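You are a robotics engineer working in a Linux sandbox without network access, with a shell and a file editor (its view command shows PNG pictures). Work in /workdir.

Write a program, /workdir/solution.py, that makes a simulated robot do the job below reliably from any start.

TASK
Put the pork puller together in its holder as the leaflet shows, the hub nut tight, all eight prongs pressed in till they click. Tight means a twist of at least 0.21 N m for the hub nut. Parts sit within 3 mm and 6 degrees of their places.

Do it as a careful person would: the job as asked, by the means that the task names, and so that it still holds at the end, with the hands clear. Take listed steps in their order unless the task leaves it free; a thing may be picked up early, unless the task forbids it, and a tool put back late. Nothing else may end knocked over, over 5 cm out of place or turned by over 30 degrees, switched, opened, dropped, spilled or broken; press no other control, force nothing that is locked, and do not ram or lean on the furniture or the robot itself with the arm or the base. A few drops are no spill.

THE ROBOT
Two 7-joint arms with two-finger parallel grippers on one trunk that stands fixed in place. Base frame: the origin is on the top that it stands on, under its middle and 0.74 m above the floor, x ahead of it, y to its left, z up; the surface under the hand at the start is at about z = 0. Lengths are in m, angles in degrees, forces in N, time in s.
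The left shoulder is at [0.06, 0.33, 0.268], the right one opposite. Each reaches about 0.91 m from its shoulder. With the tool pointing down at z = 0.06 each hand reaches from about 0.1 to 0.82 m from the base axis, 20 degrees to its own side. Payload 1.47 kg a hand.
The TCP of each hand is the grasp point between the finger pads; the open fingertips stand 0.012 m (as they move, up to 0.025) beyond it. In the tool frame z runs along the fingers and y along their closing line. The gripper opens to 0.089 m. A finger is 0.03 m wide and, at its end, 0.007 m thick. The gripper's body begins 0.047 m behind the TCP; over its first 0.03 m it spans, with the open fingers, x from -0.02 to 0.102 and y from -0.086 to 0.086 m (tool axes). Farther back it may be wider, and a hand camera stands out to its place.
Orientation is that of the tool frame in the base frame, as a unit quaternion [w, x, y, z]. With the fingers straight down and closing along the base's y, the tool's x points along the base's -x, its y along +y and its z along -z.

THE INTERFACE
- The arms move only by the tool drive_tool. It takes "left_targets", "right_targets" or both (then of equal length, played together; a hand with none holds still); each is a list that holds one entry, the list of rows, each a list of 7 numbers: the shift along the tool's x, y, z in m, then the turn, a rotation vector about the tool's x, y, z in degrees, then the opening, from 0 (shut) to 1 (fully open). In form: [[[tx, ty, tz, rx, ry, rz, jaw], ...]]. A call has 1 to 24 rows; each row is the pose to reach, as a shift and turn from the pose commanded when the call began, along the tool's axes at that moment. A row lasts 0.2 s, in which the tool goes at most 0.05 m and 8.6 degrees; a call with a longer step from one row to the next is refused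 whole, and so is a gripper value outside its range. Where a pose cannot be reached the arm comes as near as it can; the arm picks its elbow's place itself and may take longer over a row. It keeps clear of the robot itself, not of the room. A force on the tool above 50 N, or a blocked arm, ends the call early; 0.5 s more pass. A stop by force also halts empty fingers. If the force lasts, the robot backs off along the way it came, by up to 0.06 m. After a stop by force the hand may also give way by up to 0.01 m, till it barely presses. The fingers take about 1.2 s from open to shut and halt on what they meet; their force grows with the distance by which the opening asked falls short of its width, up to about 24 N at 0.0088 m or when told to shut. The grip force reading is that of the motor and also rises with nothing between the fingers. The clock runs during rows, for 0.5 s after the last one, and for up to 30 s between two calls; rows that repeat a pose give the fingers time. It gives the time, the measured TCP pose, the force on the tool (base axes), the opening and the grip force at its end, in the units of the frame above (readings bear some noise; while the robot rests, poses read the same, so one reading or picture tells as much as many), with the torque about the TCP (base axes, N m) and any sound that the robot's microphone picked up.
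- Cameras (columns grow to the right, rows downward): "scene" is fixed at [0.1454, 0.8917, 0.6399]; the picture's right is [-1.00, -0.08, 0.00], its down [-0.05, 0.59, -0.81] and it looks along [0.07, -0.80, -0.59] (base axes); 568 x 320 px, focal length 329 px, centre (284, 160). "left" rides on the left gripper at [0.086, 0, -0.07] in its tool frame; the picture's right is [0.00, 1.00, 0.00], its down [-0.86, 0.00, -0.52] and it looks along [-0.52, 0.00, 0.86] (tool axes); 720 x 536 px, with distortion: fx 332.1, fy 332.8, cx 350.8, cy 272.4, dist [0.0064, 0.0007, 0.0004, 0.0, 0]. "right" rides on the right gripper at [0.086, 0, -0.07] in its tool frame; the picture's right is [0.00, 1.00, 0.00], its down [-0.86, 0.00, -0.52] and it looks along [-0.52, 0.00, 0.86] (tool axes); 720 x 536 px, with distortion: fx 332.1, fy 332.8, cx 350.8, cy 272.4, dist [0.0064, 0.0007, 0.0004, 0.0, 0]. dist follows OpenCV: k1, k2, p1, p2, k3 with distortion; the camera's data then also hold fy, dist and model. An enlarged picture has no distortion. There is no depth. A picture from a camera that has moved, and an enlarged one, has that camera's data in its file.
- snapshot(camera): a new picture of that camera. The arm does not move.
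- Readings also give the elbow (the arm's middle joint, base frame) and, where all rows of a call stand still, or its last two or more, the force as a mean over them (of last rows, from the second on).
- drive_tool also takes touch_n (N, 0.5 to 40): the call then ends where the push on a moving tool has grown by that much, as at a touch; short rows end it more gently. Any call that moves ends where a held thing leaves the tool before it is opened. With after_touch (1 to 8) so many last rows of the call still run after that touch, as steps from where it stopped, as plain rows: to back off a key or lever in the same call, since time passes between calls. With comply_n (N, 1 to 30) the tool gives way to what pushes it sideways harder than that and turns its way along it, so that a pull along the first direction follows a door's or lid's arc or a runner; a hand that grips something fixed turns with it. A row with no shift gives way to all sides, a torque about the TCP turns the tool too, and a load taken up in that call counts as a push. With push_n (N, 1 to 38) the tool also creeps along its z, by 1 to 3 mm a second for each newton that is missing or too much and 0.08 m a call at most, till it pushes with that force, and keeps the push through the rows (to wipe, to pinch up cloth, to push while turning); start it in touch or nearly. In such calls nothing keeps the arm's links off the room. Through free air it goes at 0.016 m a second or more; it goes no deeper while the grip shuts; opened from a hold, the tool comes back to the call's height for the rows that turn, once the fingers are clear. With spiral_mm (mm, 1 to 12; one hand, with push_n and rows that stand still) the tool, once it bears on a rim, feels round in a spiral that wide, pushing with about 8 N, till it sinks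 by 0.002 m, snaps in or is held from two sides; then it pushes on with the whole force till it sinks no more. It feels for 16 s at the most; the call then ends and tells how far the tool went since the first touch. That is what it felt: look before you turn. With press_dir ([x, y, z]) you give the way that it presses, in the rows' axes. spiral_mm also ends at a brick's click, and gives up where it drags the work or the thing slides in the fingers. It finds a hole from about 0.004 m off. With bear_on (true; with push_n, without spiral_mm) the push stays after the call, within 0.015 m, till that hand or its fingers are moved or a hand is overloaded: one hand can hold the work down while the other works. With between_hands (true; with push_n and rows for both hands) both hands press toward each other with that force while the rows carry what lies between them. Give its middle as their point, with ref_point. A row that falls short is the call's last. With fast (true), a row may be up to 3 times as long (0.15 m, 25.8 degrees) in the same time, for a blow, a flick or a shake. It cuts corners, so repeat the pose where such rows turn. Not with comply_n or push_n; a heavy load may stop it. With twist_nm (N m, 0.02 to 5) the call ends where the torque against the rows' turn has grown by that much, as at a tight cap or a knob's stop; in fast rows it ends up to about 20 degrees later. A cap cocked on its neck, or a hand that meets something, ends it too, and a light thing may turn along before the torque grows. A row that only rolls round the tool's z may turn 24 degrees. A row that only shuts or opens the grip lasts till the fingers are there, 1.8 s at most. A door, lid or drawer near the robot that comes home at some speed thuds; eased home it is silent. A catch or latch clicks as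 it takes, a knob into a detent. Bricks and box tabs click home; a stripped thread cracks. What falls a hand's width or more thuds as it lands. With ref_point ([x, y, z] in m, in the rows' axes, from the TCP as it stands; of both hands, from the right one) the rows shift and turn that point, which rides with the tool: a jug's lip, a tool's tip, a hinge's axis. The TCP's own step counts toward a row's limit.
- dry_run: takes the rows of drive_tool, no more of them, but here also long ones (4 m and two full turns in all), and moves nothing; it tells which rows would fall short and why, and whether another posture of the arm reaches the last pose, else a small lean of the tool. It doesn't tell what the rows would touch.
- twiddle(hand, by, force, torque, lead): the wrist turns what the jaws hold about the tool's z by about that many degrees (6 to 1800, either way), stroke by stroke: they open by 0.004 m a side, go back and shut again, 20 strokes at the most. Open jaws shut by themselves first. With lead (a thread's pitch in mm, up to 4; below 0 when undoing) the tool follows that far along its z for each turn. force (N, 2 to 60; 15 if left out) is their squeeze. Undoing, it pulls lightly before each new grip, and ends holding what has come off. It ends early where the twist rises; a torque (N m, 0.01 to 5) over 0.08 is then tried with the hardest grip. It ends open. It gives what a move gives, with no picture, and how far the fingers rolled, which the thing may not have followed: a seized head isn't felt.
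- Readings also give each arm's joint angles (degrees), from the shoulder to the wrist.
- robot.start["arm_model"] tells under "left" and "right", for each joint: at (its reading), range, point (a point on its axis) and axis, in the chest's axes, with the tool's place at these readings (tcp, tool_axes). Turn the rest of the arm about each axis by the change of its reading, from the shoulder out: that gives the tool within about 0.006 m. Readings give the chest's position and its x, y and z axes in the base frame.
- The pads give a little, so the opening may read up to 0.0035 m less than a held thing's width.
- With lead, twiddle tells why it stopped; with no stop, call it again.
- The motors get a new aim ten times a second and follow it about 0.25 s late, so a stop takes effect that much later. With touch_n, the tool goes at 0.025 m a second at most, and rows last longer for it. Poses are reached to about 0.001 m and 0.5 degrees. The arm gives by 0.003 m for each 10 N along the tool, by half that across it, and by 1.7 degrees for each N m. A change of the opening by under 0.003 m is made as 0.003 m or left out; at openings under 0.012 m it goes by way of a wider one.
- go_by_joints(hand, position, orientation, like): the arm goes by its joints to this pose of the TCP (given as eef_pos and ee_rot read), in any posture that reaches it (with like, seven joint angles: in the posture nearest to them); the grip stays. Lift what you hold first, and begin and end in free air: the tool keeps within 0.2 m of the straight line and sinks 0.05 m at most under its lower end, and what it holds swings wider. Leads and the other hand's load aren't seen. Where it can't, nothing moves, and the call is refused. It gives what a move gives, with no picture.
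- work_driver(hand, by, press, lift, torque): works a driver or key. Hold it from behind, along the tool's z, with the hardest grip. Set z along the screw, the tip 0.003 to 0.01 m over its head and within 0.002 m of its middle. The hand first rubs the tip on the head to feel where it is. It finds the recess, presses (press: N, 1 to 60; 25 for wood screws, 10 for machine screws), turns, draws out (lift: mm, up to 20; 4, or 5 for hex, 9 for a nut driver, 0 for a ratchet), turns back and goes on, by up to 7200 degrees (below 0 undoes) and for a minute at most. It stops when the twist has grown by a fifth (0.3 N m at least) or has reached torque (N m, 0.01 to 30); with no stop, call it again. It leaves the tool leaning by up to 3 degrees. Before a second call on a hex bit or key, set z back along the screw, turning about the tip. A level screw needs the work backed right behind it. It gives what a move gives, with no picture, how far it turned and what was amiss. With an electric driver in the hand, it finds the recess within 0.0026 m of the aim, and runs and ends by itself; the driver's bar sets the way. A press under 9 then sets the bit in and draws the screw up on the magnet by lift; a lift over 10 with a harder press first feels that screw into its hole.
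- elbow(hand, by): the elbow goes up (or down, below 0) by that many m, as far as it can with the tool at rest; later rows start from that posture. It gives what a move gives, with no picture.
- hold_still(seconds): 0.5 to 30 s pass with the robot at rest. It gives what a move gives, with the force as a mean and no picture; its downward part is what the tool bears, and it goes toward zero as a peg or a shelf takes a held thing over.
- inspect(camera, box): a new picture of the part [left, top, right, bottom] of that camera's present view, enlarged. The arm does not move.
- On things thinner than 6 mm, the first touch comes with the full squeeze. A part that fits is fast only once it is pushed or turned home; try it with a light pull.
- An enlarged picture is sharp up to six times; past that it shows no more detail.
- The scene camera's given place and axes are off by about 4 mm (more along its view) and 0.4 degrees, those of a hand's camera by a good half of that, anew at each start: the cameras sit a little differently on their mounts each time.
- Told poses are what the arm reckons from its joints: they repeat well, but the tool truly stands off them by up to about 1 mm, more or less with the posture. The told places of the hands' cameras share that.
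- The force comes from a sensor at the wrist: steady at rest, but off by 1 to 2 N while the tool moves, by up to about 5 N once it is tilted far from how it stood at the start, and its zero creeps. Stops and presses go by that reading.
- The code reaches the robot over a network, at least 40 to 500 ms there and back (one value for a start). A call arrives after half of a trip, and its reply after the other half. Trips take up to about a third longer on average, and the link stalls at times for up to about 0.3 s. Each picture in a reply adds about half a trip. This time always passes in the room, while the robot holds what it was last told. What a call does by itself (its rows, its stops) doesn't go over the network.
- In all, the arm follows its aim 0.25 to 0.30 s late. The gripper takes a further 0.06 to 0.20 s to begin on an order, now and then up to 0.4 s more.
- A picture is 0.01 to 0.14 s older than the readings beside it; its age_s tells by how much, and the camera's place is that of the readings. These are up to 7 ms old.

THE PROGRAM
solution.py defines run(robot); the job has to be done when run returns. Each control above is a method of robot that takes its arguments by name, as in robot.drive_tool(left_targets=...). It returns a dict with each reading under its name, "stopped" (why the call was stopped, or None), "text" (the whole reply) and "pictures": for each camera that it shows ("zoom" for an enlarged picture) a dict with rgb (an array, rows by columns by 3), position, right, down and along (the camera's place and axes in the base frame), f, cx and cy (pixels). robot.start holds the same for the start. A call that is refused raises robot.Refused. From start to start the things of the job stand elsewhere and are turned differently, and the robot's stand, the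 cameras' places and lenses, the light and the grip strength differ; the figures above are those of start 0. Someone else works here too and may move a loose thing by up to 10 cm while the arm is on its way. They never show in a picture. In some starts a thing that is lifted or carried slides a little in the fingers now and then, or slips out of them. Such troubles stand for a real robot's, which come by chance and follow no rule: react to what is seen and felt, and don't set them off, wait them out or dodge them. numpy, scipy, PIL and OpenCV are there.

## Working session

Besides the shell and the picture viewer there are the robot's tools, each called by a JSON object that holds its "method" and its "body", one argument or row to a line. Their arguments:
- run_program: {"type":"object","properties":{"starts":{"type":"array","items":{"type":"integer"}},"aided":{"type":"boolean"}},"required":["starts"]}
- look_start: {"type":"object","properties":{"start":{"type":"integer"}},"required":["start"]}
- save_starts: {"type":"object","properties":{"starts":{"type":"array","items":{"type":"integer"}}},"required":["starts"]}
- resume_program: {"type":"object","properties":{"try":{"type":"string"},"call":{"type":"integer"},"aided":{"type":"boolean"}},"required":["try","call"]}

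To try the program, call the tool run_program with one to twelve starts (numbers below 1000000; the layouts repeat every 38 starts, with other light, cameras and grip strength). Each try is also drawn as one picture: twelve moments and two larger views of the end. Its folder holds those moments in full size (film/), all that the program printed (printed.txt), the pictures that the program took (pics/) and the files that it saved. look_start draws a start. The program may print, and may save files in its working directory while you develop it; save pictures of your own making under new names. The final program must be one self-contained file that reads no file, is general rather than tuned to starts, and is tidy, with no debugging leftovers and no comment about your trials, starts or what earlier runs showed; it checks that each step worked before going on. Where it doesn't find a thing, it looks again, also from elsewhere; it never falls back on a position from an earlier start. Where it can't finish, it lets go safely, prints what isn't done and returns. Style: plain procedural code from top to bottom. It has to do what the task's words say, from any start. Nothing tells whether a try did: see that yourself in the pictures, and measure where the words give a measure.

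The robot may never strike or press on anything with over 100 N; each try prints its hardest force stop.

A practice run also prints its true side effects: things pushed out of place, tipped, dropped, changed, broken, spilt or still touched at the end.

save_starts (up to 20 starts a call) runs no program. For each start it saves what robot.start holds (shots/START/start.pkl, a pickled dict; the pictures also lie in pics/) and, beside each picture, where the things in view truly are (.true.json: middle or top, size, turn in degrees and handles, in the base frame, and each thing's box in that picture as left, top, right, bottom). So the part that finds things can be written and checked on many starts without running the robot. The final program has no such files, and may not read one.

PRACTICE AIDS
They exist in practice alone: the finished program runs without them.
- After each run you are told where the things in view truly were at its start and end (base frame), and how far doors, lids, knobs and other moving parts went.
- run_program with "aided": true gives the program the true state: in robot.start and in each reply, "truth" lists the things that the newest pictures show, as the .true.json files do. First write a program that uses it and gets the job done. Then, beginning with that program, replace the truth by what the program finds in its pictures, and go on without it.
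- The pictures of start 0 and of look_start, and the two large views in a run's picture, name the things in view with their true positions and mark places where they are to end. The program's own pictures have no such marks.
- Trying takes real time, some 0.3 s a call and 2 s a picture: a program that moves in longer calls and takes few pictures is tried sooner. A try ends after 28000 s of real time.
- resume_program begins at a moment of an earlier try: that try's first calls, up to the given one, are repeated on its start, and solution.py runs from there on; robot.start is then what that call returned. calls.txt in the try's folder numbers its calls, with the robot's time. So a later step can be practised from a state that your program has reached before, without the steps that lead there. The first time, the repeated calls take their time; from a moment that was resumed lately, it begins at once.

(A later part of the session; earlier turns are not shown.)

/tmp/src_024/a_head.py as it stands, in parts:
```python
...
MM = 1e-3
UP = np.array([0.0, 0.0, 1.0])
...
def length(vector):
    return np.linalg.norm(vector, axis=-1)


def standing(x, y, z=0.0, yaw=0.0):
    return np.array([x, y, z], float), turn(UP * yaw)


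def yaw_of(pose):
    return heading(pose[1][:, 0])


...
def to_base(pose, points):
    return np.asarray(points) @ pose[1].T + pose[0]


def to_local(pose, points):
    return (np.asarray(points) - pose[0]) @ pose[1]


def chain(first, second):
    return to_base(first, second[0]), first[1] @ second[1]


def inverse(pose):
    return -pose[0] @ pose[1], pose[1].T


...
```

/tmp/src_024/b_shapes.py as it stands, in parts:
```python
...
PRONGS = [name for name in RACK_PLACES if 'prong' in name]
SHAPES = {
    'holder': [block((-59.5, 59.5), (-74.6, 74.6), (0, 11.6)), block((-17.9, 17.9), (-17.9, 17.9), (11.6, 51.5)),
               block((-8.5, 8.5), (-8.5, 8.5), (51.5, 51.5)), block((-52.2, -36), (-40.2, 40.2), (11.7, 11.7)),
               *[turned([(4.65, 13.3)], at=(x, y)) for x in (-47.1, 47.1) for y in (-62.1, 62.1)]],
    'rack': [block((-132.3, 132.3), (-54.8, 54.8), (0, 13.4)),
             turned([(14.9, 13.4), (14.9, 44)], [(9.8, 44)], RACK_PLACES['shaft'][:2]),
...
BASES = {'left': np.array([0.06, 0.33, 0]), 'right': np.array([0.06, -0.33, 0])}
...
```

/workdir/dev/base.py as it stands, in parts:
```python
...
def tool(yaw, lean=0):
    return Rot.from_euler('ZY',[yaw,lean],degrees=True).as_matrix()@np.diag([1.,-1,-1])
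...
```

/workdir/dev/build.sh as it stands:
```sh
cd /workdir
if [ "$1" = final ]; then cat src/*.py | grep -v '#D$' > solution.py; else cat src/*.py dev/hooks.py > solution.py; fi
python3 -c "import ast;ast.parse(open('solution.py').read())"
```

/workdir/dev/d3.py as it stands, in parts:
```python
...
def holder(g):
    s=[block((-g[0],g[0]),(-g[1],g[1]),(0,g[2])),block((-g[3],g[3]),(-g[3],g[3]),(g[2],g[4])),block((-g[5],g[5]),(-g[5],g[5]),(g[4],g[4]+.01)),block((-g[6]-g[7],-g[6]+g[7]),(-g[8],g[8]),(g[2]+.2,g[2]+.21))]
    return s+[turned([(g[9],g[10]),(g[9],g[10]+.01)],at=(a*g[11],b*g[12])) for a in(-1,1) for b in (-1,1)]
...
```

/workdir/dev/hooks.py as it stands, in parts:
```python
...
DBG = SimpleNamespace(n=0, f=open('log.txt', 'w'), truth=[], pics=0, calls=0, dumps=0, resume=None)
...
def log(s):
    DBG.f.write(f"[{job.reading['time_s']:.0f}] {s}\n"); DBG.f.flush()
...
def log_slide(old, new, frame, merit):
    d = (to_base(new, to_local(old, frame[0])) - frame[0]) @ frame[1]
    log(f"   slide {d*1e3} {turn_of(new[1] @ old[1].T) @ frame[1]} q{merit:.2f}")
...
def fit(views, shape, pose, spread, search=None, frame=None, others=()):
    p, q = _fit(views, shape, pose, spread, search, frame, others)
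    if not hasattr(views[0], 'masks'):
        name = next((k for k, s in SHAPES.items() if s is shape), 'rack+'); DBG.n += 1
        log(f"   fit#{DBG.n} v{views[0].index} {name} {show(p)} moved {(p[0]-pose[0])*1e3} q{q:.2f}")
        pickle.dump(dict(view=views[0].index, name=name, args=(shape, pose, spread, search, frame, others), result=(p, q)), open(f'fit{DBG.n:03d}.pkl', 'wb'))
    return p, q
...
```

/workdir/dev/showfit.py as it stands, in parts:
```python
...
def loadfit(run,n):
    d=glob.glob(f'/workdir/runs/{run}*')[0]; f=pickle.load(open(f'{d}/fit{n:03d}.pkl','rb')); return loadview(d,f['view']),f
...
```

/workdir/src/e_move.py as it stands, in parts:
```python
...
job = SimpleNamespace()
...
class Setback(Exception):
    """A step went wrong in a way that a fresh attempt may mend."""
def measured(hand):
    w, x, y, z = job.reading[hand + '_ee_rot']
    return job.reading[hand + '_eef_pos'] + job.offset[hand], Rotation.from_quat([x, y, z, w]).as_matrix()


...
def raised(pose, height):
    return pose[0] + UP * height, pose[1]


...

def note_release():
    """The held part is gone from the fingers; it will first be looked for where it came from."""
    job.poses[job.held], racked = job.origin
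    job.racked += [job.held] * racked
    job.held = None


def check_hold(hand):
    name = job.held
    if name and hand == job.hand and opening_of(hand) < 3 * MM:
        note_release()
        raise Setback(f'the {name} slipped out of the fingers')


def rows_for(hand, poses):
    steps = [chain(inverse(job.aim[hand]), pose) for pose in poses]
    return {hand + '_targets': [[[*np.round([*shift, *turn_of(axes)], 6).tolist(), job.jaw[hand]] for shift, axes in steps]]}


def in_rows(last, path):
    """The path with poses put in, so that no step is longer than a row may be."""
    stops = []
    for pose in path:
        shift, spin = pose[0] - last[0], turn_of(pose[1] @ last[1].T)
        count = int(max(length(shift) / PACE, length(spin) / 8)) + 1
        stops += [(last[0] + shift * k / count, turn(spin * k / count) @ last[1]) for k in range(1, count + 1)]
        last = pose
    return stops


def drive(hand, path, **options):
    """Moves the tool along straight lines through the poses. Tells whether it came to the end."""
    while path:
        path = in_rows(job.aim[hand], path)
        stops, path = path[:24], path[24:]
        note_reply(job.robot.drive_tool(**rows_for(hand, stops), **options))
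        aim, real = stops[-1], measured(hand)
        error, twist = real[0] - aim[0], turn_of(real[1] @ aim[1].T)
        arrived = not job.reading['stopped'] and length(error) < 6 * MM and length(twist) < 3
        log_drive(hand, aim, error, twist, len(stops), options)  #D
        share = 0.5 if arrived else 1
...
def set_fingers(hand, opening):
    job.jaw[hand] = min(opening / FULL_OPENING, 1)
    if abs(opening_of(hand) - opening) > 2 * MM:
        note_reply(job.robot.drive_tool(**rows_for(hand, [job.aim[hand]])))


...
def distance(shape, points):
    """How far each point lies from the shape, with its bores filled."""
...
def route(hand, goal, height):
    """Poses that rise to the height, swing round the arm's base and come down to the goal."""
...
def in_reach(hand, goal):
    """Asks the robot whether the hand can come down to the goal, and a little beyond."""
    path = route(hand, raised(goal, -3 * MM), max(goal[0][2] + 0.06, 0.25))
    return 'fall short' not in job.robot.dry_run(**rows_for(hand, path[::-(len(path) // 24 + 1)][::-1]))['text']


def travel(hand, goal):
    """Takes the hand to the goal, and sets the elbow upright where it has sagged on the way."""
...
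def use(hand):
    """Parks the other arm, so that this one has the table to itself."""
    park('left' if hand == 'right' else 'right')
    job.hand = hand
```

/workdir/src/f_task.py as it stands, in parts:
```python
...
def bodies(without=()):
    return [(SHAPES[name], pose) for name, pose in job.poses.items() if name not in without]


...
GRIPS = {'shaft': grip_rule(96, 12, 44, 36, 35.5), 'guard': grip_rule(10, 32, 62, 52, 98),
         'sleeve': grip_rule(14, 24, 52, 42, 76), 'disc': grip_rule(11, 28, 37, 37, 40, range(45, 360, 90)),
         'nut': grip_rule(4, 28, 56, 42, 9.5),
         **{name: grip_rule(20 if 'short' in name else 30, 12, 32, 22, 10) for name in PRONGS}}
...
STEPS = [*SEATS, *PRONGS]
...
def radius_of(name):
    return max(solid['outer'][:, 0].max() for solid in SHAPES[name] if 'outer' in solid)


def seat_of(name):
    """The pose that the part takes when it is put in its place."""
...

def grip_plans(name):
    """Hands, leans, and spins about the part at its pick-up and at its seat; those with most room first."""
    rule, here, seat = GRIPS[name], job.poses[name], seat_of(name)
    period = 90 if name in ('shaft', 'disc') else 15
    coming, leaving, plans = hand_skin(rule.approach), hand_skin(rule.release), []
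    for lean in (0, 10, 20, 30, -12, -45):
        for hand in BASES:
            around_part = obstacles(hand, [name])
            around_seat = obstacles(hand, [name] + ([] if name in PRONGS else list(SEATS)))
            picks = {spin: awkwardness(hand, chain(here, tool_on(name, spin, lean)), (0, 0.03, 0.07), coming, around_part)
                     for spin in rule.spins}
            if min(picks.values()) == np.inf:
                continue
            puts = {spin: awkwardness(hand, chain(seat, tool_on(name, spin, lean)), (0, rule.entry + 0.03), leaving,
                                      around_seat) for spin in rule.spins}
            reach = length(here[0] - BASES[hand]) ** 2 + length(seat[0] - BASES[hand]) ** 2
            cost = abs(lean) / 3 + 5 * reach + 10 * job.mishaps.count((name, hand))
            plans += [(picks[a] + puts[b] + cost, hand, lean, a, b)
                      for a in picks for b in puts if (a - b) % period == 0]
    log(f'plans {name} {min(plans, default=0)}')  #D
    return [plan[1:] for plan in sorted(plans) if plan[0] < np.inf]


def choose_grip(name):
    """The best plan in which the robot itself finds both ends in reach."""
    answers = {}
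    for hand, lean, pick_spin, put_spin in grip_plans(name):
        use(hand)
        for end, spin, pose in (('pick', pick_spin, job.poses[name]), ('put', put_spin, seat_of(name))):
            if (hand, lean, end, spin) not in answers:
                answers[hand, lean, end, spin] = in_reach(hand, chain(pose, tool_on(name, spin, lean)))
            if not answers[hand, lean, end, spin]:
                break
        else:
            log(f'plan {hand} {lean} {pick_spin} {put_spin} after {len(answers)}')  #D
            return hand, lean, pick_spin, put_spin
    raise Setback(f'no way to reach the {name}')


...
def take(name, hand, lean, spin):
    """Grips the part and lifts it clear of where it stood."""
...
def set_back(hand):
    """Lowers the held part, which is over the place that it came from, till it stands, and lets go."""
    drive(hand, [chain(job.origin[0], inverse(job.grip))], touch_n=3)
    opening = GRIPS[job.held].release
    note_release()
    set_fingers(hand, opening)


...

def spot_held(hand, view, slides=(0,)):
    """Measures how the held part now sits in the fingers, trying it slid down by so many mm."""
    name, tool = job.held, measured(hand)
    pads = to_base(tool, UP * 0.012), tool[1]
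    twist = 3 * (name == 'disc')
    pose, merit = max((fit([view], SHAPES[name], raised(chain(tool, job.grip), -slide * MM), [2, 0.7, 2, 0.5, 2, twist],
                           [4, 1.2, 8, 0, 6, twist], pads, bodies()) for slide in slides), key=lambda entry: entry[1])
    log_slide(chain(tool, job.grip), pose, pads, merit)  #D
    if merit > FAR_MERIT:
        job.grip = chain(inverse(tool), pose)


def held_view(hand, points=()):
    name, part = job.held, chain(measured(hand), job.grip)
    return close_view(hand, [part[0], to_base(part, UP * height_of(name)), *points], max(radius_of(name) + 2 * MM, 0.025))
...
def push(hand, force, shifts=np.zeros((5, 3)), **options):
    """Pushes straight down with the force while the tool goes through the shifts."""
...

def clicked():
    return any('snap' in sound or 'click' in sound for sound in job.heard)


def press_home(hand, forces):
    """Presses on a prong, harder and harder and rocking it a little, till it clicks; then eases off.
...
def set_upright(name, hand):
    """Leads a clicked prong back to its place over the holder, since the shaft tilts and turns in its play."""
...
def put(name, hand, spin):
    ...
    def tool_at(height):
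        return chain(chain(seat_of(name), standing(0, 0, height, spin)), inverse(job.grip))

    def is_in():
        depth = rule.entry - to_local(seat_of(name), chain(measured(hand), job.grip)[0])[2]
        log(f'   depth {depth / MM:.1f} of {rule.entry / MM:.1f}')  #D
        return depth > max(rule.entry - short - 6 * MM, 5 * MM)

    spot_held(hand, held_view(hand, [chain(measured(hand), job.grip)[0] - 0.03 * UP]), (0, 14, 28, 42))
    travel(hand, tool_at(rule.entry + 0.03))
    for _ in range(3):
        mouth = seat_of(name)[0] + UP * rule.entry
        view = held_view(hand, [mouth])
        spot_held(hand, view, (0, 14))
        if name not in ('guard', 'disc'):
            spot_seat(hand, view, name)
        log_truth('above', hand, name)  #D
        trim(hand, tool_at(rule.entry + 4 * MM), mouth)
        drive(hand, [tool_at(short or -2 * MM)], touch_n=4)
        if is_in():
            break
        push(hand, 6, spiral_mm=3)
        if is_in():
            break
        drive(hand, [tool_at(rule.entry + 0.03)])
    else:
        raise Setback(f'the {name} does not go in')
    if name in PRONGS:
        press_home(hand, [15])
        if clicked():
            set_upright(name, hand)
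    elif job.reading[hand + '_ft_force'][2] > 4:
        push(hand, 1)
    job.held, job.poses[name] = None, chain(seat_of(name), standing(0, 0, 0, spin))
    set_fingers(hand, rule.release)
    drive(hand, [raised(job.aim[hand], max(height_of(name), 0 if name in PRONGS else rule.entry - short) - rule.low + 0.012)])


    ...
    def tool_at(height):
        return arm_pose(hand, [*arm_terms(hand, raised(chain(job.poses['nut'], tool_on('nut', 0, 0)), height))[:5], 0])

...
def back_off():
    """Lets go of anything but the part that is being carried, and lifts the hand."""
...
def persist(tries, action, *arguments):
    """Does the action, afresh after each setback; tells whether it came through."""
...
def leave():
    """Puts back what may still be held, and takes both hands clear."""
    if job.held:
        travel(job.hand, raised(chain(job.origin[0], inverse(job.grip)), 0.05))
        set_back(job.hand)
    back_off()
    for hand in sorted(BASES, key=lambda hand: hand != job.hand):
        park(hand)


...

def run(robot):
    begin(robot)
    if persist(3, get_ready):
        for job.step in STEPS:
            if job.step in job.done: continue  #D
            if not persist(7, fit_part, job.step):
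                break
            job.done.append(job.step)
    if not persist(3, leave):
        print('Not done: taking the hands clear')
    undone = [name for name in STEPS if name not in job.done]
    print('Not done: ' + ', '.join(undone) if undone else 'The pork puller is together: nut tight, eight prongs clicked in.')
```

```bash
cd /workdir; cp -r src /tmp/src_027; python3 - <<'EOF'
import re
p='src/e_move.py'; s=open(p).read()
s=s.replace('''    path = route(hand, raised(goal, -3 * MM), max(goal[0][2] + 0.06, 0.25))
    return 'fall short' not in job.robot.dry_run(**rows_for(hand, path[::-(len(path) // 24 + 1)][::-1]))['text']
''','''    path = route(hand, raised(goal, 0.05), max(goal[0][2] + 0.06, 0.25))
    path = path[::-(len(path) // 23 + 1)][::-1] + [raised(goal, -3 * MM)]
    return 'fall short' not in job.robot.dry_run(**rows_for(hand, path))['text']
''')
open(p,'w').write(s)

p='src/f_task.py'; s=open(p).read()
s=s.replace('''def grip_plans(name):
    """Hands, leans, and spins about the part at its pick-up and at its seat; those with most room first."""
    rule, here, seat = GRIPS[name], job.poses[name], seat_of(name)
''','''def grip_plans(name, seat):
    """Hands, leans, and spins about the part at its pick-up and at the seat; those with most room first."""
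    rule, here = GRIPS[name], job.poses[name]
''')
s=s.replace('''def choose_grip(name):
    """The best plan in which the robot itself finds both ends in reach."""
    answers = {}
    for hand, lean, pick_spin, put_spin in grip_plans(name):
        use(hand)
        for end, spin, pose in (('pick', pick_spin, job.poses[name]), ('put', put_spin, seat_of(name))):
''','''def choose_grip(name, seat):
    """The best plan in which the robot itself finds both ends in reach."""
    answers = {}
    for hand, lean, pick_spin, put_spin in grip_plans(name, seat):
        use(hand)
        for end, spin, pose in (('pick', pick_spin, job.poses[name]), ('put', put_spin, seat)):
''')
s=s.replace('''    note_release()
    set_fingers(hand, opening)

''','''    note_release()
    set_fingers(hand, opening)


def put_back(hand):
    travel(hand, raised(chain(job.origin[0], inverse(job.grip)), 0.05))
    set_back(hand)
    drive(hand, [raised(job.aim[hand], 0.05)])


def hemmed_in(name):
    """Tells whether no hand could get at the part any more once those before it are on the holder."""
    real = dict(job.poses)
    try:
        for earlier in STEPS[:STEPS.index(name)]:
            job.poses[earlier] = seat_of(earlier)
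        choose_grip(name, seat_of(name))
        return False
    except Setback:
        return True
    finally:
        job.poses = real


def free_spot(name):
    """A place on the table near the part, with room all round."""
    spots = np.array([(x, y, 0.02) for x in np.arange(0.18, 0.46, 0.02) for y in np.arange(-0.6, 0.61, 0.02)])
    gaps = [distance(shape, to_local(pose, spots)) for shape, pose in bodies([name])]
    gaps += [length(spots - place) - 0.12 for place in (*BASES.values(), job.poses['holder'][0])]
    merit = np.minimum(np.min(gaps, axis=0) - radius_of(name), 0.1) - 0.1 * length(spots - job.poses[name][0])
    return standing(*spots[merit.argmax()][:2])


def make_room():
    """Moves those parts aside that the growing stack would hem in."""
    if job.held:
        put_back(job.hand)
    for name in ('sleeve', 'disc', 'nut'):
        if name in job.poses and hemmed_in(name):
            spot = free_spot(name)
            hand, lean, pick_spin, put_spin = choose_grip(name, chain(spot, standing(0, 0, 0, yaw_of(job.poses[name]))))
            take(name, hand, lean, pick_spin)
            job.origin = chain(spot, standing(0, 0, 0, yaw_of(job.origin[0]) + put_spin - pick_spin)), False
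            put_back(hand)

''')
s=s.replace('''    name, tool = job.held, measured(hand)
    pads = to_base(tool, UP * 0.012), tool[1]
    twist = 3 * (name == 'disc')
    pose, merit = max((fit([view], SHAPES[name], raised(chain(tool, job.grip), -slide * MM), [2, 0.7, 2, 0.5, 2, twist],
                           [4, 1.2, 8, 0, 6, twist], pads, bodies()) for slide in slides), key=lambda entry: entry[1])
    log_slide(chain(tool, job.grip), pose, pads, merit)  #D
''','''    name, tool = job.held, measured(hand)
    part, twist = chain(tool, job.grip), 3 * (name == 'disc')
    across, along = tool[1][:, 1], part[1][:, 2]
    pads = to_base(tool, UP * 0.012), np.c_[np.cross(across, along), across, along]
    pose, merit = fit([view], SHAPES[name], part, [1.2, 0.8, 1.2, 0.5, 1, twist], [2, 1.5, 2, 0, 2, twist], pads, bodies())
    for slide in slides:
        slid, slid_merit = fit([view], SHAPES[name], raised(part, -slide * MM), [0.4, 0.8, 3, 0.5, 2, twist],
                               [0, 1.5, 8, 0, 8, twist], pads, bodies())
        if slid_merit > merit + 0.08:
            pose, merit = slid, slid_merit
    log_slide(part, pose, pads, merit)  #D
''')
s=s.replace('''def spot_held(hand, view, slides=(0,)):
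    """Measures how the held part now sits in the fingers, trying it slid down by so many mm."""''','''def spot_held(hand, view, slides):
    """Measures how the held part now sits in the fingers; also tries it slid down by about so many mm."""''')
s=s.replace("- 0.03 * UP]), (0, 14, 28, 42))","- 0.03 * UP]), (6, 20, 34))").replace("spot_held(hand, view, (0, 14))","spot_held(hand, view, (6, 20))")
s=s.replace('''        if is_in():
            break
        push(hand, 6, spiral_mm=3)
        if is_in():
            break
        drive(hand, [tool_at(rule.entry + 0.03)])
    else:
        raise Setback(f'the {name} does not go in')
    if name in PRONGS:
        press_home(hand, [15])
        if clicked():
            set_upright(name, hand)
    elif job.reading[hand + '_ft_force'][2] > 4:
        push(hand, 1)
''','''        if not is_in():
            feel_for_hole(hand)
        if is_in() and name in PRONGS:
            press_home(hand, [15])
        if is_in() and (name not in PRONGS or clicked() or feel_for_hole(hand)):
            break
        drive(hand, [tool_at(rule.entry + 0.03)])
    else:
        raise Setback(f'the {name} does not go in')
    if job.reading[hand + '_ft_force'][2] > 4:
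        push(hand, 1)
    if name in PRONGS and clicked():
        set_upright(name, hand)
''')
s=s.replace('''def clicked():''','''def feel_for_hole(hand):
    """Feels round under a light push; tells whether the held part is then in a hole."""
    push(hand, 6, spiral_mm=3)
    return clicked() or 'two sides' in (job.reading['stopped'] or '')


def clicked():''')
s=s.replace("choose_grip(name)\n            job.spin","choose_grip(name, seat_of(name))\n            job.spin")
s=s.replace('''        travel(job.hand, raised(chain(job.origin[0], inverse(job.grip)), 0.05))
        set_back(job.hand)
    back_off()''','''        put_back(job.hand)
    back_off()''')
s=s.replace('''    if persist(3, get_ready):
''','''    if persist(3, get_ready) and persist(4, make_room):
''')
open(p,'w').write(s)
p='dev/hooks.py'; s=open(p).read()
s=s.replace('''def run(robot):
    t = time.time()''','''_make_room = make_room
def make_room():
    if DBG.resume is None: _make_room()
def run(robot):
    t = time.time()''')
open(p,'w').write(s)
EOF
sh dev/build.sh; cat > /tmp/t_held.py <<'EOF'
exec(open('/workdir/dev/showfit.py').read().split("if __name__")[0])
import re
# re-run the held fits of earlier runs with the constrained search
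for run in ('027_start36','027_start21'):
    L=open(glob.glob(f'/workdir/runs/{run}*')[0]+'/log.txt').read().split('\n'); seen=set()
    for l in L:
        m=re.search(r'fit#(\d+) v(\d+) (\w+ prong \d|shaft)',l)
        if not m: continue
        v,f=loadfit(run,int(m[1])); shape,part,spread,search,frame,others=f['args']
        if spread[:3]!=[2,0.7,2] or m[2] in seen: continue
        seen.add(m[2]); across,along=frame[1][:,1],part[1][:,2]; pads=frame[0],np.c_[np.cross(across,along),across,along]
        out=[]
        for sl in (None,6,20,34):
            p,q=fit([v],shape,part,[1.2,0.8,1.2,0.5,1,0],[2,1.5,2,0,2,0],pads,others) if sl is None else fit([v],shape,(part[0]-UP*sl*MM,part[1]),[0.4,0.8,3,0.5,2,0],[0,1.5,8,0,8,0],pads,others)
            d=(p[0]-part[0])@pads[1]*1e3; out.append(f'({d[0]:.1f} {d[1]:.1f} {d[2]:.1f} q{q:.2f})')
        print(run,m[1],m[3],f"old q{f['result'][1]:.2f}",*out)
EOF
python3 /tmp/t_held.py
```

```text
027_start36 15 shaft old q0.65 (-0.2 0.4 -0.6 q0.63) (-0.2 0.4 -0.7 q0.64) (6.6 0.3 -14.0 q0.41) (4.6 0.4 -26.6 q0.25)
027_start36 19 shaft old q0.61 (1.1 0.8 0.7 q0.62) (2.8 0.8 -0.3 q0.58) (7.9 0.6 -12.2 q0.40) (12.4 0.4 -31.6 q0.17)
027_start36 79 short prong 1 old q0.59 (0.4 -0.7 -0.2 q0.61) (0.5 -0.7 -0.2 q0.60) (-0.6 -0.5 -21.8 q0.27) (1.4 -0.6 -28.1 q0.15)
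027_start36 83 short prong 1 old q0.57 (-0.0 0.4 0.1 q0.57) (-0.0 0.5 0.1 q0.56) (0.6 0.3 -15.4 q0.17) (1.6 0.6 -28.2 q0.13)
027_start36 90 short prong 2 old q0.57 (0.1 -0.7 -0.2 q0.58) (0.2 -0.8 -0.3 q0.60) (1.1 -1.1 -12.8 q0.22) (1.6 -0.4 -30.3 q0.18)
027_start36 94 short prong 2 old q0.63 (0.2 1.2 0.1 q0.63) (0.2 1.2 0.0 q0.62) (0.4 0.5 -16.8 q0.19) (-2.2 -0.7 -37.7 q0.17)
027_start36 101 short prong 3 old q0.55 (0.0 -1.3 0.1 q0.58) (0.1 -1.3 -0.0 q0.59) (-0.8 -0.8 -20.7 q0.19) (0.5 -1.0 -31.1 q0.14)
027_start36 105 short prong 3 old q0.44 (-0.4 1.5 -0.1 q0.53) (-0.3 1.6 -0.3 q0.52) (1.1 1.0 -13.1 q0.16) (-1.8 0.5 -34.8 q0.12)
027_start21 15 shaft old q0.61 (-0.4 -0.4 -0.3 q0.61) (-0.5 -0.4 -0.3 q0.58) (6.1 -0.6 -15.8 q0.27) (8.7 -0.5 -27.0 q0.17)
027_start21 19 shaft old q0.62 (-0.1 0.4 0.2 q0.62) (-0.2 0.4 0.3 q0.60) (5.7 0.4 -13.0 q0.41) (10.1 0.7 -26.2 q0.21)
027_start21 78 short prong 1 old q0.56 (0.2 -1.2 0.1 q0.49) (0.2 -1.3 0.0 q0.44) (-1.1 -0.6 -19.5 q0.24) (1.5 -0.4 -30.1 q0.14)
027_start21 82 short prong 1 old q0.55 (-0.1 0.1 0.2 q0.53) (-0.1 -0.1 -0.0 q0.52) (1.1 0.9 -14.6 q0.23) (-1.0 1.1 -35.8 q0.18)
027_start21 89 short prong 2 old q0.60 (-0.1 0.3 -0.1 q0.60) (-0.0 0.3 -0.3 q0.60) (0.8 0.4 -13.9 q0.20) (0.6 -0.4 -30.2 q0.17)
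027_start21 93 short prong 2 old q0.53 (0.4 0.1 0.2 q0.54) (0.3 0.1 0.3 q0.58) (0.7 0.3 -13.7 q0.21) (1.6 -0.7 -29.0 q0.10)
027_start21 100 short prong 3 old q0.57 (0.3 -0.7 -0.1 q0.54) (0.3 -0.7 -0.1 q0.54) (1.7 -1.0 -12.4 q0.22) (1.1 -0.1 -30.3 q0.17)
027_start21 104 short prong 3 old q0.61 (0.1 -0.6 0.2 q0.64) (-0.0 -0.6 0.2 q0.60) (0.1 0.1 -16.8 q0.19) (1.4 0.1 -28.7 q0.14)
027_start21 111 short prong 4 old q0.65 (0.9 -0.8 1.0 q0.62) (0.5 -0.8 1.5 q0.60) (0.2 -0.3 -20.7 q0.27) (2.0 -1.0 -29.1 q0.15)
027_start21 115 short prong 4 old q0.49 (-1.5 1.8 -1.5 q0.45) (-1.0 1.8 -2.9 q0.53) (1.7 1.7 -13.7 q0.24) (1.1 1.1 -31.3 q0.13)
027_start21 122 long prong 1 old q0.63 (0.1 -1.2 -0.1 q0.60) (-0.0 -1.2 -0.3 q0.55) (0.3 -0.9 -13.6 q0.22) (-0.1 -1.3 -34.9 q0.22)
027_start21 126 long prong 1 old q0.56 (-1.2 0.5 0.0 q0.54) (-1.1 0.5 -0.7 q0.52) (0.6 0.5 -16.7 q0.24) (0.1 0.6 -31.4 q0.19)
027_start21 133 long prong 2 old q0.64 (-0.1 -0.7 0.0 q0.66) (-0.4 -0.8 0.1 q0.59) (-1.1 -0.8 -19.8 q0.34) (-0.4 -0.7 -36.9 q0.26)
027_start21 137 long prong 2 old q0.57 (-0.5 -0.2 -0.2 q0.56) (-0.3 -0.2 -0.6 q0.56) (0.7 0.7 -16.4 q0.21) (1.0 -0.1 -34.4 q0.16)
027_start21 144 long prong 3 old q0.57 (-0.0 -1.1 -0.0 q0.55) (-0.2 -1.1 -0.2 q0.52) (0.1 -0.8 -15.3 q0.29) (0.5 -0.8 -28.7 q0.26)
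027_start21 148 long prong 3 old q0.59 (-0.3 -0.1 -0.1 q0.59) (-0.3 -0.0 -0.4 q0.58) (-0.1 -0.2 -15.2 q0.25) (0.2 0.0 -31.4 q0.18)
027_start21 155 long prong 4 old q0.61 (0.2 -1.0 0.2 q0.61) (0.1 -1.0 0.2 q0.62) (-0.3 -0.6 -14.2 q0.30) (0.2 -0.9 -34.0 q0.24)
027_start21 159 long prong 4 old q0.55 (-0.2 0.0 -0.0 q0.56) (-0.2 0.0 -0.2 q0.53) (0.3 0.1 -17.2 q0.22) (0.6 0.7 -32.6 q0.15)
```

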